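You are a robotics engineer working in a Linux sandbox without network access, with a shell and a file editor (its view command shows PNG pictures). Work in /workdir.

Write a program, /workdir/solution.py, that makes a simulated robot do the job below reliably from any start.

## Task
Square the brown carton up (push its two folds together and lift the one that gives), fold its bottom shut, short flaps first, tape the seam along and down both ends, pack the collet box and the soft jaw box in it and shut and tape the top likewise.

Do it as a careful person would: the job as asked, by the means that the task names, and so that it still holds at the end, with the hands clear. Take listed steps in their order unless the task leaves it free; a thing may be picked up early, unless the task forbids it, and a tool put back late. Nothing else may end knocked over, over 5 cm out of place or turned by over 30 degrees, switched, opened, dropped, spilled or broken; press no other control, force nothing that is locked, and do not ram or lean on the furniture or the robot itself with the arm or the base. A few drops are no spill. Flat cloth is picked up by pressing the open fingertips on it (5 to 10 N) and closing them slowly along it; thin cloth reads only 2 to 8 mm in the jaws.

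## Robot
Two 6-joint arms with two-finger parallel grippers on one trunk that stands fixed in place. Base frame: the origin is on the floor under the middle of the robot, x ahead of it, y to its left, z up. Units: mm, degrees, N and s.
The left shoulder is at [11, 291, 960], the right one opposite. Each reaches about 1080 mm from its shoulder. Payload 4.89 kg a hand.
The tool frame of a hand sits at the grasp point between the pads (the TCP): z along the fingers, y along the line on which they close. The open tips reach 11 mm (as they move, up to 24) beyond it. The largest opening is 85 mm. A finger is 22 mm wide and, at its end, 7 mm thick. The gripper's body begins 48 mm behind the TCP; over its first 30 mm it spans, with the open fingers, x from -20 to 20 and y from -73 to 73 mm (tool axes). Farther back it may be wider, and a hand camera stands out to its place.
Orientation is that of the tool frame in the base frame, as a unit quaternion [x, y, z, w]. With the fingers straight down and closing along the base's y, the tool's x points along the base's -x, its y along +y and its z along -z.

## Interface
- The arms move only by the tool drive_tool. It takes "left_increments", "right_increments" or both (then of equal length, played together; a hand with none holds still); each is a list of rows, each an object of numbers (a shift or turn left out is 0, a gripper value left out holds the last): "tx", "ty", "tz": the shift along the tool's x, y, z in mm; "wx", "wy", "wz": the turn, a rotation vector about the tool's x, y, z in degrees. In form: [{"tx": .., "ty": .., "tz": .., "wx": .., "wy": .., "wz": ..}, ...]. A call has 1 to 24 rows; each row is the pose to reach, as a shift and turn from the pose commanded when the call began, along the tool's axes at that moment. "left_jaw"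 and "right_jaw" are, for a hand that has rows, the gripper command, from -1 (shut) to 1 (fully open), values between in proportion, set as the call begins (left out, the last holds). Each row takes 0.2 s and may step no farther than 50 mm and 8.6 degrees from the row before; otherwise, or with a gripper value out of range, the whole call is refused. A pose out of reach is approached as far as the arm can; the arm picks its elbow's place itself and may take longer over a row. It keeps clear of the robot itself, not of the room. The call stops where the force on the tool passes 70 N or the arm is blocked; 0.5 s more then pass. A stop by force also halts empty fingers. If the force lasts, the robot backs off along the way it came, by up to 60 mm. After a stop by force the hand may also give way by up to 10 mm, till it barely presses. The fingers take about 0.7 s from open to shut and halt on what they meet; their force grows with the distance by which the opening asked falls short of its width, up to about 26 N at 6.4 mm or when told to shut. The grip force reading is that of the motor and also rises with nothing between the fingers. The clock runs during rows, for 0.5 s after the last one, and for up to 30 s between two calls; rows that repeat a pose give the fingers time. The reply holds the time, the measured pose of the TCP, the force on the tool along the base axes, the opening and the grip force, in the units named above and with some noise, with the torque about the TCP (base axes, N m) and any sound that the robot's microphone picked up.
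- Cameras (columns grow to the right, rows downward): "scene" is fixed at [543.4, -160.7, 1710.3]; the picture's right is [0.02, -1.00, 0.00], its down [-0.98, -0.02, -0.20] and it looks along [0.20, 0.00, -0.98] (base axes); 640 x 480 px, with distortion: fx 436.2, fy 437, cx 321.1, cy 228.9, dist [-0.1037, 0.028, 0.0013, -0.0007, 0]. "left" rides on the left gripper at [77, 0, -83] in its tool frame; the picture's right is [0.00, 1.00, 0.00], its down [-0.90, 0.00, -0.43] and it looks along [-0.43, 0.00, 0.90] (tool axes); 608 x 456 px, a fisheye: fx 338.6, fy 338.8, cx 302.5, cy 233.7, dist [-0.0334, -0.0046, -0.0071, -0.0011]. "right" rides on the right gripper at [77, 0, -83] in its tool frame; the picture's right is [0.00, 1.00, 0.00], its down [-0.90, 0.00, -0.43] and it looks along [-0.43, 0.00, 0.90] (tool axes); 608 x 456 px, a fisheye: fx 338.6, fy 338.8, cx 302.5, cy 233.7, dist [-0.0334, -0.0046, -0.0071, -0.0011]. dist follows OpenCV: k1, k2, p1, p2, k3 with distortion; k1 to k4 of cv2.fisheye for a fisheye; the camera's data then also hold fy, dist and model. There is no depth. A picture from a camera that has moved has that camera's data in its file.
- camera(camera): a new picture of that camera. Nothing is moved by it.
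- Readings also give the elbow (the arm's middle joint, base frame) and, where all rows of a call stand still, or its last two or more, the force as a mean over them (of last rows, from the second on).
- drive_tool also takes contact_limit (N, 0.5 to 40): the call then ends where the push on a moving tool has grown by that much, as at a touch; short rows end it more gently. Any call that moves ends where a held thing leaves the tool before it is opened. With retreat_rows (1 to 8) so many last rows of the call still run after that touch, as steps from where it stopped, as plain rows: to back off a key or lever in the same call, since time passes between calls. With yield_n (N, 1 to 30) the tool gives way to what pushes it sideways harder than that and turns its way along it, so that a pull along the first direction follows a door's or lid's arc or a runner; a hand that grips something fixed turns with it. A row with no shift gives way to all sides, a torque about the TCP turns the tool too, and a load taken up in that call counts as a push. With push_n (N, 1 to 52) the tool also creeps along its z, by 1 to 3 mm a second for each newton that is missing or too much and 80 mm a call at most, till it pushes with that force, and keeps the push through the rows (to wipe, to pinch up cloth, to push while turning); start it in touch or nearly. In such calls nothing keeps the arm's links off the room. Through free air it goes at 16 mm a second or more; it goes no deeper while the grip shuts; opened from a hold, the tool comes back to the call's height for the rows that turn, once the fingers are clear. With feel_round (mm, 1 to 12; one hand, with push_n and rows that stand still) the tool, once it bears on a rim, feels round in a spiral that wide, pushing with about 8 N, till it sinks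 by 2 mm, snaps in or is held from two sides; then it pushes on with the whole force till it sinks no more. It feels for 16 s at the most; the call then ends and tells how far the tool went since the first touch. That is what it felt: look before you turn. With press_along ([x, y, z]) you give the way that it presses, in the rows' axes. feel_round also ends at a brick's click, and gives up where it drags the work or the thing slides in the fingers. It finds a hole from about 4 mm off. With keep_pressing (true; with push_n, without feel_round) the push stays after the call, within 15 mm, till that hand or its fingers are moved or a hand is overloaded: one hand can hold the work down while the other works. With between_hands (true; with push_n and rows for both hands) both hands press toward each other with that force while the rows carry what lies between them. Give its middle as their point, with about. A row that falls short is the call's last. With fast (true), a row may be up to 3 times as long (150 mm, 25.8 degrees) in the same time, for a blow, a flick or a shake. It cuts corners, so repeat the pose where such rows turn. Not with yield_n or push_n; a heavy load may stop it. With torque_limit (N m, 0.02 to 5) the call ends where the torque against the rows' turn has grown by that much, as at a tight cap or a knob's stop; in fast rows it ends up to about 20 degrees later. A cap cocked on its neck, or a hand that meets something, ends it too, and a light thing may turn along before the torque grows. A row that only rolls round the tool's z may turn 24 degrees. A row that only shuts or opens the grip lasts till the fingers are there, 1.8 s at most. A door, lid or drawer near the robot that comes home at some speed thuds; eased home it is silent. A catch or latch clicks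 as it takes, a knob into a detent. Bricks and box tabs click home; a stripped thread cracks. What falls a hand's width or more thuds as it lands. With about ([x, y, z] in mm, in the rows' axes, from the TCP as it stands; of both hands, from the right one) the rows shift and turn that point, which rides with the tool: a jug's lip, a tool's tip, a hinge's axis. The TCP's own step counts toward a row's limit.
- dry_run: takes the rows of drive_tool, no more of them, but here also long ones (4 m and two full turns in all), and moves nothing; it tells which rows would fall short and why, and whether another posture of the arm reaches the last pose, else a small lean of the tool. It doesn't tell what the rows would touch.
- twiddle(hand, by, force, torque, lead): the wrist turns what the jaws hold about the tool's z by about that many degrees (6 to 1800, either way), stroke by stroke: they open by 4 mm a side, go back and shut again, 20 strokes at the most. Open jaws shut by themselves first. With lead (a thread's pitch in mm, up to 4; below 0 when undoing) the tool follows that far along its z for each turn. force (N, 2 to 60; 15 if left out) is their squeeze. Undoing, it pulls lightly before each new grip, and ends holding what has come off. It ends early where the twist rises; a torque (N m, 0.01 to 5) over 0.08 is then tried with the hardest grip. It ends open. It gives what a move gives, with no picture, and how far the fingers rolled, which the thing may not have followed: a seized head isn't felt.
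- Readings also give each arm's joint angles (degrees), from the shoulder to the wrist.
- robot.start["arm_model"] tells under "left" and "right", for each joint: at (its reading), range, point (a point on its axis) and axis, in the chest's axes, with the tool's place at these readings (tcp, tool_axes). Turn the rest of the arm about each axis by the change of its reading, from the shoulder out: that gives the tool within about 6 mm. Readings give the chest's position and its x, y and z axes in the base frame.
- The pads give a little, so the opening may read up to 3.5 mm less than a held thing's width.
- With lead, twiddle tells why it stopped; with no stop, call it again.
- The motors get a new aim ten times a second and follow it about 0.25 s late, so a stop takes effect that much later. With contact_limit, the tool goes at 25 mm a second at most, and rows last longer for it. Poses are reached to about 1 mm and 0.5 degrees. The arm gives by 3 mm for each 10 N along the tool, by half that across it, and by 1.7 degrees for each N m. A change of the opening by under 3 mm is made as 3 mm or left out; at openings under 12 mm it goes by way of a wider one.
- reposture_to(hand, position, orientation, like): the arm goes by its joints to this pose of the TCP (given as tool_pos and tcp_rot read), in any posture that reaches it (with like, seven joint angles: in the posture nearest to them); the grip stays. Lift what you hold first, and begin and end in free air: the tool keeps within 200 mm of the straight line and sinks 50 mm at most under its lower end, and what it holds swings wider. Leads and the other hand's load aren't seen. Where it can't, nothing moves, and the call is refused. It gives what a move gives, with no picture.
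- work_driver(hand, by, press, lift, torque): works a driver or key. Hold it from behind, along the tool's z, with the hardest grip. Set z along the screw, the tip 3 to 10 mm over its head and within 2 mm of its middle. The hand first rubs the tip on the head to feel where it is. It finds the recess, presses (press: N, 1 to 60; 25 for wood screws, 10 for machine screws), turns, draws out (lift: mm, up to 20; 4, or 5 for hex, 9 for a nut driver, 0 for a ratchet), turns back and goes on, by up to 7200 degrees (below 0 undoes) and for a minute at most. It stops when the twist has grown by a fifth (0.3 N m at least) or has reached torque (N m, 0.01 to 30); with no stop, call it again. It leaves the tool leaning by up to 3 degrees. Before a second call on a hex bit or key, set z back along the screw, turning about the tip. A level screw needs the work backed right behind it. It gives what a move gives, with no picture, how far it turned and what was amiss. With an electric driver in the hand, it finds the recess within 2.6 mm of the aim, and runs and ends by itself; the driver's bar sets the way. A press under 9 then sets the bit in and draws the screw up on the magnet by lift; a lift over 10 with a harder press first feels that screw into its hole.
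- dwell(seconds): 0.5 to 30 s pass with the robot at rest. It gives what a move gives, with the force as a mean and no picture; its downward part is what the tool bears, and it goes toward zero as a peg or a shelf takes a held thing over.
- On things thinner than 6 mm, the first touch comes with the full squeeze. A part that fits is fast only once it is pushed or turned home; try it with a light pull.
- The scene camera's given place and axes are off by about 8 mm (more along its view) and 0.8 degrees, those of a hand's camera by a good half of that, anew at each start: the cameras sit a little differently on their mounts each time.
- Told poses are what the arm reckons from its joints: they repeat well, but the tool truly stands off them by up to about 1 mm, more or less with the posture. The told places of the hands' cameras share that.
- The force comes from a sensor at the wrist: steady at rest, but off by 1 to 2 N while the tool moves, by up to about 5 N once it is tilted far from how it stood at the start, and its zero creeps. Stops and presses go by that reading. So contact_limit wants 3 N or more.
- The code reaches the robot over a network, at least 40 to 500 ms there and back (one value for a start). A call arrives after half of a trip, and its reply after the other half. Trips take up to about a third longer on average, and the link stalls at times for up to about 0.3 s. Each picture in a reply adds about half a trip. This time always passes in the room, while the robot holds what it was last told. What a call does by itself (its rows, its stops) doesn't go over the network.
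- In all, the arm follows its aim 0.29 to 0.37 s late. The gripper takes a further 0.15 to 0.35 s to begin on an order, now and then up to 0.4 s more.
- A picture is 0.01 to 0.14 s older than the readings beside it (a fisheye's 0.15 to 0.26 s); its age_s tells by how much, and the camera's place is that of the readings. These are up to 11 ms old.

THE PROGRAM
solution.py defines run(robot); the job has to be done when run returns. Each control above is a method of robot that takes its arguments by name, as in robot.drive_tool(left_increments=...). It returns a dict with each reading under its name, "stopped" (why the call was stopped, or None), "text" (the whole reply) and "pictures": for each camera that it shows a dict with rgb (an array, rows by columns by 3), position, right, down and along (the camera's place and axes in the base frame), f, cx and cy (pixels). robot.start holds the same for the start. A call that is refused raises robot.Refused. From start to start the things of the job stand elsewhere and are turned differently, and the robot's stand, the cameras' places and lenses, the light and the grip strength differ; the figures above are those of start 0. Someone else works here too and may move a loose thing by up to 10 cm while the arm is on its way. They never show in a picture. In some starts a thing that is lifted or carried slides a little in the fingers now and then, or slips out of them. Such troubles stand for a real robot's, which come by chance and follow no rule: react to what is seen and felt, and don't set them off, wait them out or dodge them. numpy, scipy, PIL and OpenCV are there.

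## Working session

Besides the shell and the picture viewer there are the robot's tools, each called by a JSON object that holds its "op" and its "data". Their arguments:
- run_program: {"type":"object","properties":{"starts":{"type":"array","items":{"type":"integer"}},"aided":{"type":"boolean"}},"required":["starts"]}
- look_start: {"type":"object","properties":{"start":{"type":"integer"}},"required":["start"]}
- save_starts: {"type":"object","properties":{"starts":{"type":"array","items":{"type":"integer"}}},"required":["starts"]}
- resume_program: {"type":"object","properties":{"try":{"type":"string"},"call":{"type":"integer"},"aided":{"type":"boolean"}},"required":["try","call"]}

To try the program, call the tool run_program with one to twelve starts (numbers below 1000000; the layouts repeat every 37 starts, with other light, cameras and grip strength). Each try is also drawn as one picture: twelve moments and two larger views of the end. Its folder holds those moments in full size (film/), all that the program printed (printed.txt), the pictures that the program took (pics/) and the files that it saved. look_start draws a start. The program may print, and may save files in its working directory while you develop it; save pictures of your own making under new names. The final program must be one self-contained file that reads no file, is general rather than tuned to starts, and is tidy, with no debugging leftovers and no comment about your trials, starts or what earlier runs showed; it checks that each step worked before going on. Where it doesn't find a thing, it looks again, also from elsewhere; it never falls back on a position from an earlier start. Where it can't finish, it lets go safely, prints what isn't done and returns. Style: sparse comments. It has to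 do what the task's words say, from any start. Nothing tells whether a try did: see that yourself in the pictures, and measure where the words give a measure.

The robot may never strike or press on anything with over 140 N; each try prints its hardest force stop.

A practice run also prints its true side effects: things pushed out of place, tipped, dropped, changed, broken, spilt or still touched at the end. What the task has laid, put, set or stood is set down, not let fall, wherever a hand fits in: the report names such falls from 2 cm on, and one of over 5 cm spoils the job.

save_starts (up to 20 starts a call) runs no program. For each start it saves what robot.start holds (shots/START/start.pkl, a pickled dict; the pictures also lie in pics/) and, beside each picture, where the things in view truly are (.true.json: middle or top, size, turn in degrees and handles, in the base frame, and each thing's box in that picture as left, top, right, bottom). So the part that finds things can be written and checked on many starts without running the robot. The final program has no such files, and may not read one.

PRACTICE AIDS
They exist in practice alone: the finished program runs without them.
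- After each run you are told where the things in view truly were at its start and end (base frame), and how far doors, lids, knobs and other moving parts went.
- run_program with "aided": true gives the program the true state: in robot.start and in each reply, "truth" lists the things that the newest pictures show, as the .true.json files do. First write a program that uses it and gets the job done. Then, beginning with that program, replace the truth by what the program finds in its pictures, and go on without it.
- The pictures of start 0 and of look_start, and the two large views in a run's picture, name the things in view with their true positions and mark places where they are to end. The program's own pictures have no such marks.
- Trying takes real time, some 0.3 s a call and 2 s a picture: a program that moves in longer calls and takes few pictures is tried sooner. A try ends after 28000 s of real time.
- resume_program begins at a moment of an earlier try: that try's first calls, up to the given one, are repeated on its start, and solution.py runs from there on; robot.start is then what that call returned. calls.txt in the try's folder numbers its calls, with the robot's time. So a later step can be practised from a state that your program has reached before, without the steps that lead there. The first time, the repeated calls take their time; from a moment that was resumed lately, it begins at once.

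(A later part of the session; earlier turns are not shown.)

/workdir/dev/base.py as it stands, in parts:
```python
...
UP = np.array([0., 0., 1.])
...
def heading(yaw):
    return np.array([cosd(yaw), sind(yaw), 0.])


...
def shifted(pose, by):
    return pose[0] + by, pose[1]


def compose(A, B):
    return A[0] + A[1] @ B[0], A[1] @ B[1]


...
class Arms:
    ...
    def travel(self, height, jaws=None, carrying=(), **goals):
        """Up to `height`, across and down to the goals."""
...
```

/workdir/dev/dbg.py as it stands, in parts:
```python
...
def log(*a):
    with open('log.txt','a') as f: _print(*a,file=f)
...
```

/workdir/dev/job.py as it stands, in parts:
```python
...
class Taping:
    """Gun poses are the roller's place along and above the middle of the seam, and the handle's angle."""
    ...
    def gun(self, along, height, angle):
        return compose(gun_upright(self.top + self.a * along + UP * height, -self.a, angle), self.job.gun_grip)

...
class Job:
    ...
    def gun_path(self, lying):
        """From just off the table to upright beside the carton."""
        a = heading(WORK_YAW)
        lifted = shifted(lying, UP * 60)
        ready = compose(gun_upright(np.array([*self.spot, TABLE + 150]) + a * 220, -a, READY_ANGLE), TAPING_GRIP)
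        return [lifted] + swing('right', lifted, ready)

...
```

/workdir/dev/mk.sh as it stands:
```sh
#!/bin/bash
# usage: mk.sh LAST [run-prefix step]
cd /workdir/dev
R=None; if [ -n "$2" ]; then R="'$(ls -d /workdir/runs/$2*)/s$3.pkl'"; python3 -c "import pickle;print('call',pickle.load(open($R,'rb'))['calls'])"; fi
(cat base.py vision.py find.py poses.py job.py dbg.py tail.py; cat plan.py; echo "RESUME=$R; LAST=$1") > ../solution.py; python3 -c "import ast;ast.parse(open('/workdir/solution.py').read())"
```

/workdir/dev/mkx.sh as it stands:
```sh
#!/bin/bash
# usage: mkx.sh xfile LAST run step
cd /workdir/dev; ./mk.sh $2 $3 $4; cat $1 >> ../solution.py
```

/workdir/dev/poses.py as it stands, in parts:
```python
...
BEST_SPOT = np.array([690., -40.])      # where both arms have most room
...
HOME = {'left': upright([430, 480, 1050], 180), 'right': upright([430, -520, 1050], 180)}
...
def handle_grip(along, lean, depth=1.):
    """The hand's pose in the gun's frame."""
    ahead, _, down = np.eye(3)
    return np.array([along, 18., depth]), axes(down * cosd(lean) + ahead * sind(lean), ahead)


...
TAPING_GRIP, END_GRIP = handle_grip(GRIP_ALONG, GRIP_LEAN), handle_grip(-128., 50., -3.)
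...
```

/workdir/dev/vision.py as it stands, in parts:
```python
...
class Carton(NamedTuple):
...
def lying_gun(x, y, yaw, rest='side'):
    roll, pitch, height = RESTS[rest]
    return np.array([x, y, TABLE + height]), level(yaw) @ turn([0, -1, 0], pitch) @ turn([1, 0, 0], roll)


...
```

{"op": "run_program", "data": {"starts": [234,236,250,256,237,238,239,240], "aided": true}}

```text
start 234: the program ran to its end; ended at 1263 s after 470 calls; force stops 0; side effects: none; picture: runs/053_start234/film.png
truly, at the start (base frame, mm): brown carton middle [788.0, -60.0, 742.0], turned -45.0 degrees; collet box middle [650.0, 105.0, 758.0], turned -54.0 degrees; brown carton inside top [757.0, -92.0, 813.0], turned -45.0 degrees; soft jaw box middle [706.0, 231.0, 760.0], turned -72.0 degrees; brown carton left bottom flap middle [709.0, -97.0, 748.0], turned to 0.0 degrees (shut 90.0, open 0.0); brown carton front bottom flap middle [727.0, -121.0, 742.0], turned to 0.0 degrees (shut 90.0, open 0.0); brown carton left top flap middle [825.0, 19.0, 748.0], turned to 0.0 degrees (shut 90.0, open 0.0); brown carton left wall middle [767.0, -39.0, 748.0], turned to 2.0 degrees (shut 90.0, open 0.0); brown carton back bottom flap middle [826.0, -220.0, 751.0], turned to 0.0 degrees (shut 90.0, open 0.0)
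truly, at the end (base frame, mm): brown carton middle [751.0, 20.0, 792.0], turned -45.0 degrees
truly, parts that move: brown carton left bottom flap turns from 90 (shut) to 0 (open) degrees: 0 at the start, 0 to 151.4 on the way, 89.7 at the end; brown carton front bottom flap turns from 90 (shut) to 0 (open) degrees: 0 at the start, 0 to 90.4 on the way, 90 at the end; brown carton left top flap turns from 90 (shut) to 0 (open) degrees: 0 at the start, 0 to 116.6 on the way, 89.7 at the end; brown carton left wall turns from 90 (shut) to 0 (open) degrees: 2 at the start, 2 to 135 on the way, 87.4 at the end; brown carton back bottom flap turns from 90 (shut) to 0 (open) degrees: 0 at the start, 0 to 90.3 on the way, 90 at the end; brown carton front top flap turns from 90 (shut) to 0 (open) degrees: 0 at the start, -45.1 to 90.1 on the way, 90 at the end; brown carton back wall turns from 90 (shut) to 0 (open) degrees: 178 at the start, 45 to 178 on the way, 92.6 at the end; brown carton back top flap turns from 90 (shut) to 0 (open) degrees: 0 at the start, -45.1 to 90.3 on the way, 90 at the end
all done

start 236: the program ran to its end; ended at 1138 s after 462 calls; force stops 0; side effects: none; picture: runs/053_start236/film.png
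truly, at the start (base frame, mm): brown carton middle [660.0, -93.0, 742.0], turned -53.0 degrees; collet box middle [747.0, 137.0, 758.0], turned -161.0 degrees; brown carton inside top [624.0, -119.0, 813.0], turned -53.0 degrees; soft jaw box middle [617.0, 224.0, 760.0], turned 106.0 degrees; brown carton back bottom flap middle [674.0, -257.0, 751.0], turned to 0.0 degrees (shut 90.0, open 0.0); brown carton back wall middle [744.0, -205.0, 751.0], turned to 178.0 degrees (shut 90.0, open 0.0); brown carton front bottom flap middle [591.0, -144.0, 742.0], turned to 0.0 degrees (shut 90.0, open 0.0); brown carton left bottom flap middle [576.0, -118.0, 748.0], turned to 0.0 degrees (shut 90.0, open 0.0); brown carton left wall middle [642.0, -69.0, 748.0], turned to 2.0 degrees (shut 90.0, open 0.0); brown carton back top flap middle [813.0, -154.0, 751.0], turned to 0.0 degrees (shut 90.0, open 0.0); brown carton left top flap middle [709.0, -20.0, 748.0], turned to 0.0 degrees (shut 90.0, open 0.0); brown carton front top flap middle [730.0, -41.0, 742.0], turned to 0.0 degrees (shut 90.0, open 0.0)
truly, at the end (base frame, mm): brown carton middle [741.0, 11.0, 792.0], turned -45.0 degrees
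truly, parts that move: brown carton back bottom flap turns from 90 (shut) to 0 (open) degrees: 0 at the start, 0 to 90.4 on the way, 90 at the end; brown carton back wall turns from 90 (shut) to 0 (open) degrees: 178 at the start, 45 to 178 on the way, 91.6 at the end; brown carton front bottom flap turns from 90 (shut) to 0 (open) degrees: 0 at the start, 0 to 90.4 on the way, 90 at the end; brown carton left bottom flap turns from 90 (shut) to 0 (open) degrees: 0 at the start, 0 to 148.6 on the way, 89.7 at the end; brown carton left wall turns from 90 (shut) to 0 (open) degrees: 2 at the start, 2 to 135 on the way, 88.4 at the end; brown carton back top flap turns from 90 (shut) to 0 (open) degrees: 0 at the start, -49.2 to 90.3 on the way, 90.1 at the end; brown carton left top flap turns from 90 (shut) to 0 (open) degrees: 0 at the start, 0 to 116.2 on the way, 89.9 at the end; brown carton front top flap turns from 90 (shut) to 0 (open) degrees: 0 at the start, -42 to 90.3 on the way, 90.2 at the end
all done

start 250: the program ran to its end; ended at 2650 s after 1057 calls; force stops 0; side effects: none; picture: runs/053_start250/film.png
truly, at the start (base frame, mm): brown carton middle [703.0, -188.0, 742.0], turned -40.0 degrees; collet box middle [546.0, -26.0, 758.0], turned 159.0 degrees; brown carton inside top [675.0, -222.0, 813.0], turned -40.0 degrees; soft jaw box middle [533.0, 109.0, 760.0], turned 46.0 degrees; brown carton left bottom flap middle [628.0, -232.0, 748.0], turned to 0.0 degrees (shut 90.0, open 0.0); brown carton front bottom flap middle [648.0, -254.0, 742.0], turned to 0.0 degrees (shut 90.0, open 0.0); brown carton left wall middle [680.0, -169.0, 748.0], turned to 2.0 degrees (shut 90.0, open 0.0); brown carton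 back bottom flap middle [756.0, -344.0, 751.0], turned to 0.0 degrees (shut 90.0, open 0.0); brown carton back wall middle [811.0, -277.0, 751.0], turned to 178.0 degrees (shut 90.0, open 0.0); brown carton left top flap middle [733.0, -105.0, 748.0], turned to 0.0 degrees (shut 90.0, open 0.0); brown carton front top flap middle [758.0, -121.0, 742.0], turned to 0.0 degrees (shut 90.0, open 0.0); brown carton back top flap middle [866.0, -210.0, 751.0], turned to 0.0 degrees (shut 90.0, open 0.0)
truly, at the end (base frame, mm): brown carton middle [639.0, -90.0, 861.0], turned -45.0 degrees; collet box middle [417.0, 19.0, 758.0], turned -135.0 degrees; brown carton inside top [690.0, -40.0, 906.0], turned -45.0 degrees; soft jaw box middle [608.0, 296.0, 760.0], turned -135.0 degrees
truly, parts that move: brown carton left bottom flap turns from 90 (shut) to 0 (open) degrees: 0 at the start, 0 to 149.1 on the way, 90 at the end; brown carton front bottom flap turns from 90 (shut) to 0 (open) degrees: 0 at the start, -2.3 to 0.1 on the way, -1.3 at the end; brown carton left wall turns from 90 (shut) to 0 (open) degrees: 2 at the start, 2 to 135 on the way, 89.6 at the end; brown carton back bottom flap turns from 90 (shut) to 0 (open) degrees: 0 at the start, -1.5 to 62.2 on the way, 50.5 at the end; brown carton back wall turns from 90 (shut) to 0 (open) degrees: 178 at the start, 45 to 178 on the way, 90.4 at the end; brown carton left top flap turns from 90 (shut) to 0 (open) degrees: 0 at the start, 0 to 0 on the way, -0 at the end; brown carton front top flap turns from 90 (shut) to 0 (open) degrees: 0 at the start, -1.1 to 2.4 on the way, 0.6 at the end; brown carton back top flap turns from 90 (shut) to 0 (open) degrees: 0 at the start, -0.1 to 1.1 on the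 way, 1.1 at the end
TROUBLE 897.6 the flaps do not fold
TROUBLE 1332.5 the flaps do not fold
TROUBLE 1764.6 the flaps do not fold
TROUBLE 2192.5 the flaps do not fold
TROUBLE 2636.2 the flaps do not fold
GAVE UP in fold_bottom the flaps do not fold

start 256: the program ran to its end; ended at 1255 s after 529 calls; force stops 0; side effects: none; picture: runs/053_start256/film.png
truly, at the start (base frame, mm): brown carton middle [835.0, -121.0, 742.0], turned -57.0 degrees; collet box middle [620.0, -30.0, 758.0], turned 3.0 degrees; brown carton inside top [797.0, -145.0, 813.0], turned -57.0 degrees; soft jaw box middle [716.0, 56.0, 760.0], turned 103.0 degrees; brown carton left bottom flap middle [749.0, -140.0, 748.0], turned to 0.0 degrees (shut 90.0, open 0.0); brown carton front bottom flap middle [762.0, -167.0, 742.0], turned to 0.0 degrees (shut 90.0, open 0.0); brown carton back bottom flap middle [837.0, -285.0, 751.0], turned to 0.0 degrees (shut 90.0, open 0.0)
truly, at the end (base frame, mm): brown carton middle [740.0, 11.0, 792.0], turned -45.0 degrees
truly, parts that move: brown carton left bottom flap turns from 90 (shut) to 0 (open) degrees: 0 at the start, 0 to 148.8 on the way, 89.7 at the end; brown carton front bottom flap turns from 90 (shut) to 0 (open) degrees: 0 at the start, 0 to 90.3 on the way, 90 at the end; brown carton back bottom flap turns from 90 (shut) to 0 (open) degrees: 0 at the start, 0 to 90.3 on the way, 90 at the end; brown carton left wall turns from 90 (shut) to 0 (open) degrees: 2 at the start, 2 to 135 on the way, 87.9 at the end; brown carton left top flap turns from 90 (shut) to 0 (open) degrees: 0 at the start, 0 to 115.3 on the way, 89.9 at the end; brown carton front top flap turns from 90 (shut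) to 0 (open) degrees: 0 at the start, -49.4 to 90.3 on the way, 90.3 at the end; brown carton back wall turns from 90 (shut) to 0 (open) degrees: 178 at the start, 45 to 178 on the way, 92.1 at the end; brown carton back top flap turns from 90 (shut) to 0 (open) degrees: 0 at the start, -41.4 to 90.3 on the way, 90.1 at the end
all done

start 237: the program ran to its end; ended at 1275 s after 548 calls; force stops 0; side effects: none; picture: runs/053_start237/film.png
truly, at the start (base frame, mm): brown carton middle [727.0, 47.0, 742.0], turned -62.0 degrees; collet box middle [502.0, 76.0, 758.0], turned -19.0 degrees; brown carton inside top [688.0, 26.0, 813.0], turned -62.0 degrees; soft jaw box middle [647.0, 238.0, 760.0], turned 76.0 degrees; brown carton back bottom flap middle [718.0, -117.0, 751.0], turned to 0.0 degrees (shut 90.0, open 0.0); brown carton back wall middle [794.0, -76.0, 751.0], turned to 178.0 degrees (shut 90.0, open 0.0); red tape gun middle [975.0, -245.0, 769.0], turned 74.0 degrees; brown carton back top flap middle [870.0, -36.0, 751.0], turned to 0.0 degrees (shut 90.0, open 0.0); brown carton front bottom flap middle [651.0, 6.0, 742.0], turned to 0.0 degrees (shut 90.0, open 0.0); brown carton left bottom flap middle [641.0, 34.0, 748.0], turned to 0.0 degrees (shut 90.0, open 0.0); brown carton left wall middle [713.0, 73.0, 748.0], turned to 2.0 degrees (shut 90.0, open 0.0); brown carton left top flap middle [786.0, 112.0, 748.0], turned to 0.0 degrees (shut 90.0, open 0.0); brown carton front top flap middle [803.0, 88.0, 742.0], turned to 0.0 degrees (shut 90.0, open 0.0)
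truly, at the end (base frame, mm): brown carton middle [712.0, 42.0, 792.0], turned -45.0 degrees; soft jaw box middle [697.0, -33.0, 767.0], turned 46.0 degrees
truly, parts that move: brown carton back bottom flap turns from 90 (shut) to 0 (open) degrees: 0 at the start, 0 to 90.3 on the way, 90 at the end; brown carton back wall turns from 90 (shut) to 0 (open) degrees: 178 at the start, 45 to 178 on the way, 92.5 at the end; brown carton back top flap turns from 90 (shut) to 0 (open) degrees: 0 at the start, -48.8 to 87 on the way, 50.2 at the end; brown carton front bottom flap turns from 90 (shut) to 0 (open) degrees: 0 at the start, 0 to 90.4 on the way, 90 at the end; brown carton left bottom flap turns from 90 (shut) to 0 (open) degrees: 0 at the start, 0 to 151 on the way, 89.7 at the end; brown carton left wall turns from 90 (shut) to 0 (open) degrees: 2 at the start, 2 to 135 on the way, 87.5 at the end; brown carton left top flap turns from 90 (shut) to 0 (open) degrees: 0 at the start, 0 to 116.8 on the way, 88.5 at the end; brown carton front top flap turns from 90 (shut) to 0 (open) degrees: 0 at the start, -42.7 to 85.6 on the way, 49.7 at the end
TROUBLE 1049.9 the tape gun is not seen lying on its side
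TROUBLE 1105.8 the tape gun is not seen lying on its side
TROUBLE 1160.8 the tape gun is not seen lying on its side
TROUBLE 1212.7 the tape gun is not seen lying on its side
TROUBLE 1264.4 the tape gun is not seen lying on its side
GAVE UP in tape the tape gun is not seen lying on its side

start 238: the program ran to its end; ended at 1330 s after 510 calls; force stops 0; side effects: none; picture: runs/053_start238/film.png
truly, at the start (base frame, mm): brown carton middle [797.0, -132.0, 742.0], turned -50.0 degrees; collet box middle [610.0, 23.0, 758.0], turned -132.0 degrees; brown carton inside top [763.0, -161.0, 813.0], turned -50.0 degrees; soft jaw box middle [808.0, 167.0, 760.0], turned -14.0 degrees; brown carton back bottom flap middle [822.0, -294.0, 751.0], turned to 0.0 degrees (shut 90.0, open 0.0); brown carton front bottom flap middle [731.0, -188.0, 742.0], turned to 0.0 degrees (shut 90.0, open 0.0); brown carton left bottom flap middle [715.0, -162.0, 748.0], turned to 0.0 degrees (shut 90.0, open 0.0); brown carton back wall middle [888.0, -239.0, 751.0], turned to 178.0 degrees (shut 90.0, open 0.0); brown carton left wall middle [778.0, -109.0, 748.0], turned to 2.0 degrees (shut 90.0, open 0.0); brown carton left top flap middle [841.0, -56.0, 748.0], turned to 0.0 degrees (shut 90.0, open 0.0)
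truly, at the end (base frame, mm): brown carton middle [747.0, 13.0, 792.0], turned -44.0 degrees
truly, parts that move: brown carton back bottom flap turns from 90 (shut) to 0 (open) degrees: 0 at the start, 0 to 90.4 on the way, 90 at the end; brown carton front bottom flap turns from 90 (shut) to 0 (open) degrees: 0 at the start, 0 to 90.3 on the way, 90 at the end; brown carton left bottom flap turns from 90 (shut) to 0 (open) degrees: 0 at the start, 0 to 144.1 on the way, 89.7 at the end; brown carton back wall turns from 90 (shut) to 0 (open) degrees: 178 at the start, 45 to 178 on the way, 91.6 at the end; brown carton left wall turns from 90 (shut) to 0 (open) degrees: 2 at the start, 2 to 135 on the way, 88.4 at the end; brown carton left top flap turns from 90 (shut) to 0 (open) degrees: 0 at the start, 0 to 115.7 on the way, 89.9 at the end; brown carton front top flap turns from 90 (shut) to 0 (open) degrees: 0 at the start, -45.7 to 90.3 on the way, 90.2 at the end; brown carton back top flap turns from 90 (shut) to 0 (open) degrees: 0 at the start, -44.8 to 90.3 on the way, 90.1 at the end
all done

start 239: the program ran to its end; ended at 1207 s after 454 calls; force stops 0; side effects: none; picture: runs/053_start239/film.png
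truly, at the start (base frame, mm): brown carton middle [718.0, 11.0, 742.0], turned -45.0 degrees; collet box middle [460.0, 163.0, 758.0], turned 17.0 degrees; brown carton inside top [686.0, -21.0, 813.0], turned -45.0 degrees; soft jaw box middle [651.0, 279.0, 760.0], turned 53.0 degrees; brown carton left bottom flap middle [638.0, -26.0, 748.0], turned to 0.0 degrees (shut 90.0, open 0.0); brown carton front bottom flap middle [657.0, -50.0, 742.0], turned to 0.0 degrees (shut 90.0, open 0.0); brown carton back bottom flap middle [756.0, -149.0, 751.0], turned to 0.0 degrees (shut 90.0, open 0.0); brown carton left wall middle [696.0, 32.0, 748.0], turned to 2.0 degrees (shut 90.0, open 0.0); brown carton back wall middle [817.0, -88.0, 751.0], turned to 178.0 degrees (shut 90.0, open 0.0)
truly, at the end (base frame, mm): brown carton middle [737.0, 20.0, 792.0], turned -45.0 degrees
truly, parts that move: brown carton left bottom flap turns from 90 (shut) to 0 (open) degrees: 0 at the start, 0 to 143.9 on the way, 89.7 at the end; brown carton front bottom flap turns from 90 (shut) to 0 (open) degrees: 0 at the start, 0 to 90.3 on the way, 90 at the end; brown carton back bottom flap turns from 90 (shut) to 0 (open) degrees: 0 at the start, 0 to 90.3 on the way, 90 at the end; brown carton left wall turns from 90 (shut) to 0 (open) degrees: 2 at the start, 2 to 135 on the way, 88.9 at the end; brown carton back wall turns from 90 (shut) to 0 (open) degrees: 178 at the start, 45 to 178 on the way, 91.1 at the end; brown carton left top flap turns from 90 (shut) to 0 (open) degrees: 0 at the start, 0 to 117.2 on the way, 89.9 at the end; brown carton front top flap turns from 90 (shut) to 0 (open) degrees: 0 at the start, -40.7 to 90.3 on the way, 90.2 at the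 end; brown carton back top flap turns from 90 (shut) to 0 (open) degrees: 0 at the start, -50 to 90.3 on the way, 90.1 at the end
all done

start 240: the program ran to its end; ended at 1534 s after 638 calls; force stops 0; side effects: none; picture: runs/053_start240/film.png
truly, at the start (base frame, mm): brown carton middle [782.0, -153.0, 742.0], turned -67.0 degrees; collet box middle [547.0, -38.0, 758.0], turned -147.0 degrees; brown carton inside top [740.0, -170.0, 813.0], turned -67.0 degrees; soft jaw box middle [540.0, 91.0, 760.0], turned 36.0 degrees; brown carton back bottom flap middle [756.0, -315.0, 751.0], turned to 0.0 degrees (shut 90.0, open 0.0); brown carton front bottom flap middle [702.0, -186.0, 742.0], turned to 0.0 degrees (shut 90.0, open 0.0); brown carton left bottom flap middle [694.0, -157.0, 748.0], turned to 0.0 degrees (shut 90.0, open 0.0); brown carton back wall middle [836.0, -282.0, 751.0], turned to 178.0 degrees (shut 90.0, open 0.0); brown carton left wall middle [770.0, -125.0, 748.0], turned to 2.0 degrees (shut 90.0, open 0.0)
truly, at the end (base frame, mm): brown carton middle [653.0, -35.0, 792.0], turned -45.0 degrees
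truly, parts that move: brown carton back bottom flap turns from 90 (shut) to 0 (open) degrees: 0 at the start, 0 to 90.4 on the way, 90 at the end; brown carton front bottom flap turns from 90 (shut) to 0 (open) degrees: 0 at the start, 0 to 90.3 on the way, 90 at the end; brown carton left bottom flap turns from 90 (shut) to 0 (open) degrees: 0 at the start, 0 to 147 on the way, 89.7 at the end; brown carton back wall turns from 90 (shut) to 0 (open) degrees: 178 at the start, 45 to 178 on the way, 92 at the end; brown carton left wall turns from 90 (shut) to 0 (open) degrees: 2 at the start, 2 to 135 on the way, 88 at the end; brown carton left top flap turns from 90 (shut) to 0 (open) degrees: 0 at the start, 0 to 116.7 on the way, 89.8 at the end; brown carton front top flap turns from 90 (shut) to 0 (open) degrees: 0 at the start, -47.4 to 90.3 on the way, 90.1 at the end; brown carton back top flap turns from 90 (shut) to 0 (open) degrees: 0 at the start, -43.8 to 90.3 on the way, 89.9 at the end
TROUBLE 1337.5 the right arm fell short
all done
```

```bash
cd /workdir; sed -n '/== 4/,$p' runs/053_start250/log.txt | cut -c1-200 | head -42
```

```text
== 4 fold_bottom call 122
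  bent True t311 L [1.7 0.  1.6] R [-1.8  0.1  2.4] lbf=149 rbf=150 c=[638, -94, 861] y=-45 t=90
carton t325 n133 1 [691.9 -43.7 -44.5  88.4  -1.4  87.5   0.4  87.2] 127 0.07 | true [689.5 -43.5]  c=[638, -94, 861] y=-45 t=90
DISPLACE 0 [ -4.  -77.7] -11 (-90, 70.0, 62)
  pinched (-90, 70.0, 62) t344 L [ 0.3 14.3 -0.6] R [ -0.3 -15.5   1.2]  c=[639, -93, 861] y=-44 t=90
  carried t348 L [-7.6 11.7 -1.3] R [  7.7 -13.1  -0.5]  c=[669, -188, 870] y=-11 t=90
poor t358 n146 [692.6 -70. ] -41.16 50 0.74 
carton t358 n146 1 [ 683.6 -117.8  -10.5   90.4   -1.4   87.5   -0.7   88.3] 146 0.03 | true [ 683. -118.]  c=[668, -188, 861] y=-11 t=90
carton t380 n150 1 [ 682.8 -118.7  -11.2   87.6    0.7   -4.3   -0.5    2.9] 78 0.06 | true [ 683. -118.]  c=[668, -188, 861] y=-11 t=90
  pinched (-90, 70.0, 62) t410 L [-0.2 11.9 -0.2] R [  0.3 -12.4  -0.6]  c=[668, -190, 861] y=-11 t=90
  carried t413 L [ 4.4 13.3 -0.3] R [ -3.9 -13.1  -1. ]  c=[654, -102, 868] y=-30 t=89
  STOP t 416.5 stopped in row 4 (right hand): the held thing left the tool; the comma
carton t426 n167 1 [689.9 -40.8 -29.8  88.2   0.5  -4.3   0.1   2.9] 79 0.06 | true [690. -41.] ftf=2 c=[654, -103, 861] y=-30 t=90
  pinched (0, 100.0, 62) t439 L [-15.6  -0.4   1. ] R [14.1 -0.5 -0.2]  c=[654, -104, 862] y=-30 t=90
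  carried t441 L [-14.6   3.9  -1.1] R [13.7 -4.1  0. ]  c=[640, -92, 869] y=-45 t=90
carton t450 n179 1 [692.8 -40.  -45.2  89.2  -1.9  -4.3   1.4   2.9] 103 0.03 | true [690. -40.]  c=[639, -91, 861] y=-45 t=90
carton t454 n183 1 [690.7 -40.8 -45.6  90.9  -0.1  -4.3  -0.3   2.9] 89 0.01 | true [690. -40.]  c=[639, -91, 861] y=-45 t=90
  bent True t469 L [1.1 0.4 1.5] R [-1.8 -0.6  2.5] lbf=149 rbf=150 c=[640, -91, 861] y=-45 t=90
carton t484 n194 1 [691.1 -41.8 -45.2  92.    0.8  87.9  -1.6  86.2] 135 0.08 | true [690.  -39.5]  c=[639, -90, 861] y=-45 t=90
  pinched 3.6 t500 L [-0.3 -0.1 -0.6] R [-0.3 -0.1  0.9] lbf=93 rbf=93 c=[638, -91, 861] y=-45 t=90
carton t525 n209 1 [688.2 -43.4 -45.3  91.4   0.2  85.7  34.5  85. ] 183 0.06 | true [687. -42.] bbf=35 c=[636, -93, 861] y=-45 t=90
  bent False t540 L [-0.4  1.1  0.1] R [ 1.3 -0.1  1.2] bbf=44 lw=87 c=[673, -53, 861] y=-22 t=90
poor t547 n218 [725.8 -55. ] -23.54 8 0.96 
carton t547 n218 1 [740.2  43.1  -4.2  89.1  -0.7  85.9  41.   85. ] 146 0.05 | true [739.5  44.5] bbf=42 lw=87 c=[731, -27, 861] y=-4 t=90
poor t567 n222 [741.2  45.2] -3.66 141 0.28 
carton t567 n222 1 [741.2  45.2  -3.7  86.3  -0.8  85.7  34.8  85. ] 141 0.28 | true [739.5  44.5] bbf=42 lw=87 c=[731, -27, 861] y=-4 t=90
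soft jaw box t593 n227 (array([630.3, 230.1,  44.8]), array([90., 55., 40.])) [629.0, 231.0, 760.0] 
  took 55.2 t603 L [ 0.7  1.5 -3.7] R [ 1.4 -0.   0.6] bbf=42 lw=87 c=[731, -27, 861] y=-4 t=90
soft jaw box t615 n238 (array([609.2, 295.2,  45. ]), array([90., 55., 40.])) [608.0, 296.0, 760.0] 
parked t615 n238 soft jaw box [609.2 295.2  45. ] [608.7 295.9] 
  pinched (-90, 70.0, 62) t637 L [-0.1 13.4  0.3] R [ -0.2 -13.6  -0.6] bbf=42 lw=87 c=[732, -27, 861] y=-4 t=90
  carried t640 L [ 6.5 14.6  0.3] R [ -6.  -14.   -0.2] bbf=42 lw=87 c=[650, -100, 869] y=-30 t=89
carton t652 n252 1 [687.3 -40.3 -30.4  86.2  -0.3  85.6  41.1  86.8] 164 0.08 | true [688.  -39.5] bbf=42 lw=87 c=[649, -100, 861] y=-30 t=90
  pinched (0, 100.0, 50) t665 L [-15.2  -0.2   1. ] R [14.3  0.  -0.2] bbf=42 c=[651, -103, 862] y=-31 t=90
  carried t668 L [-12.8   1.9  -0.5] R [13.1 -3.3  0.9] bbf=42 c=[640, -91, 870] y=-45 t=90
carton t677 n264 1 [691.5 -41.1 -45.3  92.   -1.   86.1  42.   86.2] 183 0.06 | true [691. -40.] bbf=42 c=[640, -91, 861] y=-45 t=90
carton t682 n268 1 [691.8 -41.4 -45.4  91.9  -1.1  86.9  42.3  85.8] 183 0.06 | true [691. -40.] bbf=42 c=[640, -91, 861] y=-45 t=90
  bent False t696 L [ 0.3 -0.1  0. ] R [ 1.2 -0.1  1.6] bbf=45 lw=87 c=[676, -52, 861] y=-24 t=90
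poor t702 n277 [693.8 -13.7] -41.05 55 0.74 
carton t702 n277 1 [705.9  10.9 -24.3  89.2  -1.1  87.2  43.9  85.4] 164 0.04 | true [705.  12.] bbf=45 lw=87 c=[673, -53, 861] y=-24 t=90
  pinched (-90, 70.0, 62) t750 L [ 0.5 14.9 -0.3] R [ -0.8 -14.6   1.8] bbf=45 lw=88 c=[673, -54, 861] y=-24 t=90
  carried t752 L [ 2.  15.4  0.3] R [ -1.6 -14.2  -0.9] bbf=45 lw=87 c=[651, -101, 869] y=-30 t=89
```

```bash
cd /workdir; sed -n '/== 9/,$p' runs/053_start237/log.txt | cut -c1-200 | head -22; echo; sed -n '/== 9/,$p' runs/053_start240/log.txt | cut -c1-200 | grep -v '^  \[' | head -30
```

```text
== 9 tape call 414
gun t1023 n417 (array([ 835.9, -400.6,  136. ]), 'wrong side') [833.0, -401.0, 767.0] 136.0 
gun t1028 n420 (array([ 832.6, -399.7,  135. ]), 'wrong side') [833.0, -401.0, 767.0] 136.0 
gun t1033 n423 (array([ 833.7, -400.3,  135.1]), 'wrong side') [833.0, -401.0, 767.0] 136.0 
gun t1040 n426 (array([ 832.4, -399.8,  134.9]), 'wrong side') [833.0, -401.0, 767.0] 136.0 
gun t1045 n429 (array([ 832.9, -399.5,  135. ]), 'wrong side') [833.0, -401.0, 767.0] 136.0 
gun t1050 n432 (array([ 833.9, -400.7,  135.2]), 'wrong side') [833.0, -401.0, 767.0] 136.0 
TROUBLE t1050 n432 the tape gun is not seen lying on its side 
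carton t1070 n442 3 [663.6 -11.2 -45.2  93.   51.2  90.   50.4  90.2] 156 0.04 | true [663.  -10.5] btf=50 ftf=50 lw=88 c=[712, 42, 792] y=-45 t=90
gun t1078 n445 (array([ 832.7, -399.6,  134.9]), 'wrong side') [833.0, -401.0, 767.0] 136.0 
gun t1083 n448 (array([ 832.6, -399.9,  135. ]), 'wrong side') [833.0, -401.0, 767.0] 136.0 
gun t1089 n451 (array([ 834. , -400.5,  135.1]), 'wrong side') [833.0, -401.0, 767.0] 136.0 
gun t1095 n454 (array([ 831.9, -399.5,  135. ]), 'wrong side') [833.0, -401.0, 767.0] 136.0 
gun t1100 n457 (array([ 832.8, -399.8,  135. ]), 'wrong side') [833.0, -401.0, 767.0] 136.0 
gun t1106 n460 (array([ 833.9, -400.5,  135.2]), 'wrong side') [833.0, -401.0, 767.0] 136.0 
TROUBLE t1106 n460 the tape gun is not seen lying on its side 
carton t1126 n470 3 [664.  -11.6 -45.2  93.   51.4  90.4  50.3  90.9] 157 0.05 | true [663.  -10.5] btf=50 ftf=50 lw=88 c=[712, 42, 792] y=-45 t=90
gun t1133 n473 (array([ 832.3, -399.7,  135. ]), 'wrong side') [833.0, -401.0, 767.0] 136.0 
gun t1138 n476 (array([ 832.6, -399.5,  135. ]), 'wrong side') [833.0, -401.0, 767.0] 136.0 
gun t1144 n479 (array([ 833.9, -400.5,  135.1]), 'wrong side') [833.0, -401.0, 767.0] 136.0 
gun t1150 n482 (array([ 832.4, -400. ,  135. ]), 'wrong side') [833.0, -401.0, 767.0] 136.0 
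gun t1155 n485 (array([ 832.9, -399.7,  135. ]), 'wrong side') [833.0, -401.0, 767.0] 136.0 

== 9 tape call 427
gun t1049 n430 (array([1075.8, -360.2,   25. ]), 'side') [1075.0, -363.0, 769.0] 24.0 
grip t1073 n438 [-40.3  27.3   0.8  -0.7] 36 0.0 {'yaw': 133.0, 'tilt': 91} 
carton t1076 n441 3 [603.3 -90.2 -43.8  93.4  51.2  90.5  49.1  89.6] 112 0.03 | true [601.5 -89. ] btf=50 ftf=50 ltf=88 lw=88 rtf=88 c=[650, -36, 792] y=-45 t=90
grip t1085 n446 [-40.2  27.1   0.9  -0.7] 36 0.0 {'yaw': 133.0, 'tilt': 91} 
grip t1091 n448 [-40.1  27.3   0.8  -0.5] 36 0.0 {'yaw': 138.0, 'tilt': 89} 
  STOP t 1109.5 stopped in row 3 (left hand): the held thing left the tool; the comman
grip t1115 n457 [-41.3  27.4   0.8  -2.2] 35 0.0 {'yaw': -44.0, 'tilt': 90} 
grip t1127 n462 [-42.4  27.6   0.8  -2. ] 36 0.0 {'yaw': -44.0, 'tilt': 91} 
  MSG t 1139.1 right hand out of reach, approached as far as the arm can row 4 (row 4: the arm would meet the robot's body; short by 9.0 mm and 0.0 degrees)
  MSG t 1141.5 right hand out of reach, approached as far as the arm can row 1 (row 1: the arm would meet the robot's body; short by 25.0 mm and 0.0 degrees)
  MSG t 1147.2 heard snap
  laid [ 0.  0. -3.] t1158 L [-0.6 -0.1  0.4] R [-1.9 -1.   8.3] lw=88 c=[867, -243, 792] y=-47 t=90
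poor t1176 n485 [603.3 -90.2] -43.8 0 1.0 
carton t1176 n485 3 [603.3 -90.2 -43.8  93.4  90.   90.   90.   90. ] 0 1.0 | true [ 817. -294.] lw=88 c=[867, -243, 792] y=-47 t=90
poor t1183 n489 [603.3 -90.2] -43.8 0 1.0 
carton t1183 n489 3 [603.3 -90.2 -43.8  93.4  90.   90.   90.   90. ] 0 1.0 | true [ 817. -294.] lw=88 c=[867, -243, 792] y=-47 t=90
carton t1204 n497 3 [ 816.9 -293.5  -46.1   93.5   90.3   90.    89.6   89.9] 82 0.07 | true [ 817. -294.] lw=88 c=[867, -243, 792] y=-47 t=90
  pinched (0, 100.0, 62) t1231 L [-16.6   0.4   2.8] R [15.7 -1.2 -0.4] lw=88 c=[868, -245, 792] y=-48 t=90
  STOP t 1232.7 stopped in row 6 (right hand): the held thing left the tool; the comma
poor t1238 n511 [ 779.2 -260.1] -46.71 57 0.15 
carton t1238 n511 3 [ 779.2 -260.1  -46.7   92.7   88.4   90.    91.4   90. ] 57 0.15 | true  lw=88 c=[829, -211, 792] y=-47 t=90
poor t1245 n515 [601.6 -86. ] -45.0 0 1.0 
carton t1245 n515 3 [601.6 -86.  -45.   93.5  90.3  90.   89.6  89.9] 0 1.0 | true  lw=88 c=[829, -211, 792] y=-47 t=90
poor t1268 n523 [ 778.6 -262.4] -47.42 84 0.22 
carton t1268 n523 3 [ 778.6 -262.4  -47.4   93.7   91.4   90.    88.7   89.8] 84 0.22 | true [ 778.5 -261.5] lw=88 c=[829, -211, 792] y=-47 t=90
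  pinched (0, 100.0, 50) t1291 L [-16.9   1.8   1.7] R [16.3 -2.6 -0.3] lw=88 c=[830, -213, 792] y=-48 t=90
  STOP t 1293.5 stopped in row 9 (right hand): the held thing left the tool; the comma
poor t1298 n533 [ 734.8 -220.9] -46.42 33 0.62 
carton t1298 n533 3 [ 711.  -195.1  -46.9   92.3   96.1   90.    92.3   90.4] 79 0.1 | true [ 711.5 -197. ] lw=88 c=[763, -147, 792] y=-47 t=90
```

```bash
cd /workdir; sed -n '/== 9/,$p' runs/053_start240/log.txt | cut -c1-210 | sed -n '17,32p'; grep survey runs/05*/log.txt | cut -c6-90 | sort -k5 | head -12; echo; sed -n '/== 5/,/== 6/p' runs/053_start237/log.txt | cut -c1-190 | tail -9; cat dev/body.py
```

```text
grip t1127 n462 [-42.4  27.6   0.8  -2. ] 36 0.0 {'yaw': -44.0, 'tilt': 91} 
  [-102   -7   24] [-116.5    1.9   -9.8] w22.4    rip, rip, rip, rip rip  rip t1130 L [-0.1 -0.5  1.5] R [-0.2 -0.4 -0.2] lw=88 c=[651, -37, 792] y=-45 t=90
  [-113.   -7.   24.] [-115.    -1.8   -6.8] w22.4   rip, rip, rip, rip rip  rip  t1131 L [-2.7 -0.9 10.2] R [-2.5 -0.3 -0.5] lw=88 c=[651, -37, 792] y=-45 t=90
  [-111.8   -7.    24. ] [-114.8   -1.7   -7.3] w22.4  rip, rip, rip, rip rip  rip   t1132 L [-2.2 -1.8 10.7] R [-5.5 -0.2 -0.2] lw=88 c=[651, -37, 792] y=-45 t=90
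  [-123.5  -22.    24. ] [-123.6   -2.   -20.1] w22.4 rip, rip, rip, rip rip  rip    t1134 L [-2.2 -1.9 11.2] R [-0.3 -0.4  0. ] lw=88 c=[651, -37, 792] y=-45 t=90
  [-102  -22   24] [-115.    -1.6  -20.5] w22.4  rip, rip, rip rip  rip    rip t1136 L [ 0.5 -1.2  1.8] R [-0.6  0.1 -0.1] lw=88 c=[651, -37, 792] y=-45 t=90
  [-111.5  -22.    24. ] [-114.2   -0.8  -22.5] w22.4 rip, rip, rip rip  rip    rip  t1138 L [-0.5  1.  10.1] R [-6.2 -0.7  1.6] lw=88 c=[651, -37, 792] y=-45 t=90
  MSG t 1139.1 right hand out of reach, approached as far as the arm can row 4 (row 4: the arm would meet the robot's body; short by 9.0 mm and 0.0 degrees)
  MSG t 1141.5 right hand out of reach, approached as far as the arm can row 1 (row 1: the arm would meet the robot's body; short by 25.0 mm and 0.0 degrees)
  MSG t 1147.2 heard snap
  laid [ 0.  0. -3.] t1158 L [-0.6 -0.1  0.4] R [-1.9 -1.   8.3] lw=88 c=[867, -243, 792] y=-47 t=90
poor t1176 n485 [603.3 -90.2] -43.8 0 1.0 
carton t1176 n485 3 [603.3 -90.2 -43.8  93.4  90.   90.   90.   90. ] 0 1.0 | true [ 817. -294.] lw=88 c=[867, -243, 792] y=-47 t=90
poor t1183 n489 [603.3 -90.2] -43.8 0 1.0 
carton t1183 n489 3 [603.3 -90.2 -43.8  93.4  90.   90.   90.   90. ] 0 1.0 | true [ 817. -294.] lw=88 c=[867, -243, 792] y=-47 t=90
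carton t1204 n497 3 [ 816.9 -293.5  -46.1   93.5   90.3   90.    89.6   89.9] 82 0.07 | true [ 817. -294.] lw=88 c=[867, -243, 792] y=-47 t=90
051_start224/log.txt:survey t57 n24 [644.  13.] [ 982.6 -184.5   73.3] 
053_start237/log.txt:survey t54 n24 [661.7 -11.7] [ 974.7 -244.9   73.7] 
053_start239/log.txt:survey t60 n25 [686.5 -29.4] [1003.9 -233.3   55. ] 
051_start233/log.txt:survey t61 n25 [697.1 -32.9] [1038.6 -267.2   54.8] 
053_start234/log.txt:survey t61 n25 [697.1 -32.9] [1074.2 -304.4   55. ] 
052_start234/log.txt:survey t62 n25 [693.5 -36.5] [1074.5 -304.1   55. ] 
053_start238/log.txt:survey t55 n24 [693.5 -36.5] [1111.1 -337.    40.5] 
051_start231/log.txt:survey t58 n25 [690. -40.] [1011.1 -280.8   59.1] 
052_start250/log.txt:survey t54 n24 [690. -40.] [1026.5 -361.1   66.1] 
053_start250/log.txt:survey t54 n24 [690. -40.] [1026.5 -361.1   66.1] 
051_start225/log.txt:survey t50 n24 [690. -40.] [1044.2 -439.2   48.2] 
052_start227/log.txt:survey t55 n24 [690. -40.] [1059.4 -455.8   46.2] 

  [-105.6  -22.    24. ] [-108.7   -0.   -21.2] w22.3 p, rip, rip rip  rip    rip    t589 L [ 3.2 -1.  13.7] R [-4.8 -0.   0.4] lw=87 c=[626, -68, 861] y=-34 t=90
  [-105.6  -49.    24. ] [-108.9   -0.1  -48. ] w22.3 ip, rip rip  rip    rip    rip t591 L [ 3.2 -0.8 13.1] R [-6.4  0.5  1.5] lw=87 c=[626, -68, 861] y=-34 t=90
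  MSG t 594.5 heard snap
  [-112.1  -45.    56. ] [-113.8    0.3  -44.8] w22.3  snap t594 L [ 2.7 -1.1 13.4] R [-2.7  0.6 -0.6] lw=87 c=[626, -68, 861] y=-34 t=90
  STOP t 602.9 stopped in row 5 (right hand): the held thing left the tool; the comma
carton t616 n260 1 [671.  -12.7 -32.9  86.8  86.9  90.   87.5  90. ] 133 0.06 | true [671. -12.] lw=87 c=[628, -70, 861] y=-34 t=90
taped  [35.7 36.1 37.1 36.2 37.5 26.8 27.9 28.9] 
taped  [37.2 37.2 36.8 36.4 35.3 24.3 24.4 24.8] 
== 6 turn_over call 260
def balls(hand, pose):
    """Spheres (x, y, z, radius) that cover the arm from the elbow on."""
    P = solve(hand, pose)[2]
    p, R = pose
    ahead = lambda a, b, by: b + unit(b - a) * by
    links = [(P[2], P[3], 45, 8), (P[0], P[1], 58, 7), (ahead(P[2], P[1], 15), P[2], 60, 4), (ahead(P[4], P[3], 20), P[3], 45, 2), (P[3], P[4], 42, 3),
             (ahead(P[5], P[4], 20), P[5], 45, 4), (ahead(P[6], P[5], 20), p - R[:, 2] * 115, 45, 5)]
    out = [np.column_stack([np.linspace(a, b, n), np.full(n, r)]) for a, b, r, n in links]
    hand_balls = np.array([[77, 0, -88, 22], [-50, 0, -100, 25], [0, 40, -55, 24], [0, -40, -55, 24], [0, 0, -20, 22]])
    return np.vstack(out + [np.column_stack([p + hand_balls[:, :3] @ R.T, hand_balls[:, 3]])])
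def gap(A, B):
    D = np.linalg.norm(A[:, None, :3] - B[None, :, :3], axis=2) - A[:, None, 3] - B[None, :, 3]
    return D.min(), np.unravel_index(D.argmin(), D.shape)
GUN_BALLS = np.array([[-140, 18, 0, 20], [-110, 18, 0, 20], [-80, 18, 0, 20], [-45, 18, 0, 20]] + [[35 + 30 * cosd(k), -10 + 30 * sind(k), 0, 36] for k in range(0, 360, 60)] + [[100, 30, 0, 32]], float)
def gun_balls(Gw): return np.column_stack([Gw[0] + GUN_BALLS[:, :3] @ Gw[1].T, GUN_BALLS[:, 3]])
```

```bash
cd /workdir; awk '$2>592 && $2<612' runs/053_start237/calls.txt; grep -h survey runs/04[5-9]*/log.txt runs/05*/log.txt | sed 's/.*n[0-9]* \[//; s/\].*//' | awk '{printf "%d,%d ", $1,$2}' | tr ' ' '\n' | sort -u | tr '\n' ' '; grep survey runs/053_start240/log.txt; cat > dev/x9.py <<'E'

def run(robot):
    job=Job(robot); arms=job.arms
    def rows(h,poses):
        p0,R0=arms.aim[h]
        return [dict(zip(('tx','ty','tz','wx','wy','wz'),map(float,[*(R0.T@(p-p0)),*Rotation.from_matrix(R0.T@R).as_rotvec(degrees=True)]))) for p,R in poses]
    arms.travel(1050,left=HOME['left'])
    a,v=heading(-45),heading(45)
    first=True
    for grip in (TAPING_GRIP,handle_grip(-45,33)):
      job.gun_grip=grip
      for i in (-120,-60,0,60):
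        line=''
        for j in range(-130,-29,20):
            job.spot=BEST_SPOT+(a*i+v*j)[:2]; job.carton=Carton(job.spot,-45.,3,90.); T=Taping(job)
            ready=job.gun_path(compose(lying_gun(1000,-350,50),TAPING_GRIP))[-1]
            if first: arms.travel(1050,right=shifted(ready,UP*60)); first=False
            P=[ready,T.gun(135,-46,135),T.gun(114,-12,135),T.gun(100,8,68),T.gun(-98,7,45),T.gun(-127,-7,24),T.gun(-111,-22,24),T.gun(-111,-49,24),T.gun(-115,-45,63),T.gun(-145,-45,56),T.gun(-145,45,56)]
            r=robot.dry_run(right_increments=rows('right',P))
            t=r['text'].replace('\n',' ')
            log(i,j,job.spot.round(),t[:330] if 'short' in t else 'ok')
E
cd dev; ./mkx.sh x9.py 11
```

```text
250 594.5 s drive_tool
251 596.1 s drive_tool
252 601.2 s drive_tool
253 602.9 s drive_tool
254 606.2 s drive_tool
255 607.6 s drive_tool
0,0 601,-86 612,-89 619,-110 629,-100 633,-54 633,-96 644,-57 644,13 651,-78 661,-11 665,-64 668,-61 668,-75 672,-86 686,-29 686,-43 690,-40 693,-36 697,-32 == 0 survey call 0
survey t49 n24 [601.6 -86. ] [1118.6 -358.    36.1] 
```

{"op": "run_program", "data": {"starts": [240], "aided": true}}

```text
start 240: the program ran to its end; ended at 13 s after 50 calls; force stops 0; side effects: none; picture: runs/054_start240/film.png
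truly, at the start (base frame, mm): brown carton middle [782.0, -153.0, 742.0], turned -67.0 degrees; collet box middle [547.0, -38.0, 758.0], turned -147.0 degrees; brown carton inside top [740.0, -170.0, 813.0], turned -67.0 degrees; soft jaw box middle [540.0, 91.0, 760.0], turned 36.0 degrees; brown carton back bottom flap middle [756.0, -315.0, 751.0], turned to 0.0 degrees (shut 90.0, open 0.0); brown carton front bottom flap middle [702.0, -186.0, 742.0], turned to 0.0 degrees (shut 90.0, open 0.0); brown carton left bottom flap middle [694.0, -157.0, 748.0], turned to 0.0 degrees (shut 90.0, open 0.0); brown carton back wall middle [836.0, -282.0, 751.0], turned to 178.0 degrees (shut 90.0, open 0.0); brown carton left wall middle [770.0, -125.0, 748.0], turned to 2.0 degrees (shut 90.0, open 0.0)
truly, at the end (base frame, mm): brown carton middle [782.0, -153.0, 742.0], turned -67.0 degrees; collet box middle [547.0, -38.0, 758.0], turned -147.0 degrees; brown carton inside top [740.0, -170.0, 813.0], turned -67.0 degrees; soft jaw box middle [540.0, 91.0, 760.0], turned 36.0 degrees; brown carton back bottom flap middle [756.0, -315.0, 751.0], turned to 0.0 degrees (shut 90.0, open 0.0); brown carton back wall middle [836.0, -282.0, 751.0], turned to 178.0 degrees (shut 90.0, open 0.0); brown carton front bottom flap middle [702.0, -186.0, 742.0], turned to 0.0 degrees (shut 90.0, open 0.0); brown carton back top flap middle [915.0, -249.0, 751.0], turned to 0.0 degrees (shut 90.0, open 0.0); brown carton left bottom flap middle [694.0, -157.0, 748.0], turned to 0.0 degrees (shut 90.0, open 0.0); brown carton left wall middle [770.0, -125.0, 748.0], turned to 2.0 degrees (shut 90.0, open 0.0); brown carton front top flap middle [861.0, -120.0, 742.0], turned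 to 0.0 degrees (shut 90.0, open 0.0); brown carton left top flap middle [846.0, -93.0, 748.0], turned to 0.0 degrees (shut 90.0, open 0.0); leaflet middle [969.0, 7.0, 873.0], turned -51.0 degrees
truly, parts that move: brown carton back bottom flap turns from 90 (shut) to 0 (open) degrees: 0 at the start, 0 to 0 on the way, 0 at the end; brown carton front bottom flap turns from 90 (shut) to 0 (open) degrees: 0 at the start, 0 to 0 on the way, 0 at the end; brown carton left bottom flap turns from 90 (shut) to 0 (open) degrees: 0 at the start, 0 to 0 on the way, 0 at the end; brown carton back wall turns from 90 (shut) to 0 (open) degrees: 178 at the start, 178 to 178 on the way, 178 at the end; brown carton left wall turns from 90 (shut) to 0 (open) degrees: 2 at the start, 2 to 2 on the way, 2 at the end; brown carton back top flap turns from 90 (shut) to 0 (open) degrees: 0 at the start, 0 to 0 on the way, 0 at the end; brown carton front top flap turns from 90 (shut) to 0 (open) degrees: 0 at the start, 0 to 0 on the way, 0 at the end; brown carton left top flap turns from 90 (shut) to 0 (open) degrees: 0 at the start, 0 to 0 on the way, 0 at the end
```

```bash
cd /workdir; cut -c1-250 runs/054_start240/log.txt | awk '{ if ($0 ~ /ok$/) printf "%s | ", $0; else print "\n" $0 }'
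```

```text
-120 -130 [513. -47.] right hand would fall short: row 8 (row 8: the arm would meet the robot's body; short by 15.0 mm and 0.0 degrees; another posture of the arm reaches the last pose)

-120 -110 [527. -33.] right hand would fall short: row 8 (row 8: the arm would meet the robot's body; short by 15.0 mm and 0.0 degrees; another posture of the arm reaches the last pose)

-120 -90 [542. -19.] right hand would fall short: row 8 (row 8: the arm would meet the robot's body; short by 15.0 mm and 0.0 degrees; another posture of the arm reaches the last pose)

-120 -70 [556.  -5.] right hand would fall short: row 8 (row 8: the arm would meet the robot's body; short by 15.0 mm and 0.0 degrees; another posture of the arm reaches the last pose)

-120 -50 [570.   9.] right hand would fall short: row 8 (row 8: the arm would meet the robot's body; short by 15.0 mm and 0.0 degrees; another posture of the arm reaches the last pose)

-120 -30 [584.  24.] right hand would fall short: row 8 (row 8: the arm would meet the robot's body; short by 13.0 mm and 0.0 degrees; another posture of the arm reaches the last pose)

-60 -130 [556. -89.] right hand would fall short: row 8 (row 8: the arm would meet the robot's body; short by 15.0 mm and 0.0 degrees; another posture of the arm reaches the last pose)

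-60 -110 [570. -75.] right hand would fall short: row 8 (row 8: the arm would meet the robot's body; short by 15.0 mm and 0.0 degrees; another posture of the arm reaches the last pose)

-60 -90 [584. -61.] right hand would fall short: row 8 (row 8: the arm would meet the robot's body; short by 13.0 mm and 0.0 degrees; another posture of the arm reaches the last pose)

-60 -70 [598. -47.] right hand would fall short: row 8 (row 8: the arm would meet the robot's body; short by 11.0 mm and 0.0 degrees; another posture of the arm reaches the last pose)

-60 -50 [612. -33.] right hand would fall short: row 8 (row 8: the arm would meet the robot's body; short by 7.0 mm and 0.0 degrees; another posture of the arm reaches the last pose)
-60 -30 [626. -19.] ok | 
0 -130 [ 598. -132.] right hand would fall short: row 8 (row 8: the arm would meet the robot's body; short by 11.0 mm and 0.0 degrees; another posture of the arm reaches the last pose)

0 -110 [ 612. -118.] right hand would fall short: row 8 (row 8: the arm would meet the robot's body; short by 7.0 mm and 0.0 degrees; another posture of the arm reaches the last pose)
0 -90 [ 626. -104.] ok | 0 -70 [641. -89.] ok | 0 -50 [655. -75.] ok | 0 -30 [669. -61.] ok | 60 -130 [ 641. -174.] ok | 60 -110 [ 655. -160.] ok | 60 -90 [ 669. -146.] ok | 60 -70 [ 683. -132.] ok | 60 -50 [ 697. -118.] ok | 60 -30 [ 711. -104.] ok | -120 -130 [513. -47.] ok | -120 -110 [527. -33.] ok | -120 -90 [542. -19.] ok | -120 -70 [556.  -5.] ok | -120 -50 [570.   9.] ok | -120 -30 [584.  24.] ok | -60 -130 [556. -89.] ok | -60 -110 [570. -75.] ok | -60 -90 [584. -61.] ok | -60 -70 [598. -47.] ok | -60 -50 [612. -33.] ok | -60 -30 [626. -19.] ok | 0 -130 [ 598. -132.] ok | 0 -110 [ 612. -118.] ok | 0 -90 [ 626. -104.] ok | 0 -70 [641. -89.] ok | 0 -50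 [655. -75.] ok | 0 -30 [669. -61.] ok | 60 -130 [ 641. -174.] ok | 60 -110 [ 655. -160.] ok | 60 -90 [ 669. -146.] ok | 60 -70 [ 683. -132.] ok | 60 -50 [ 697. -118.] ok | 60 -30 [ 711. -104.] ok | 
```

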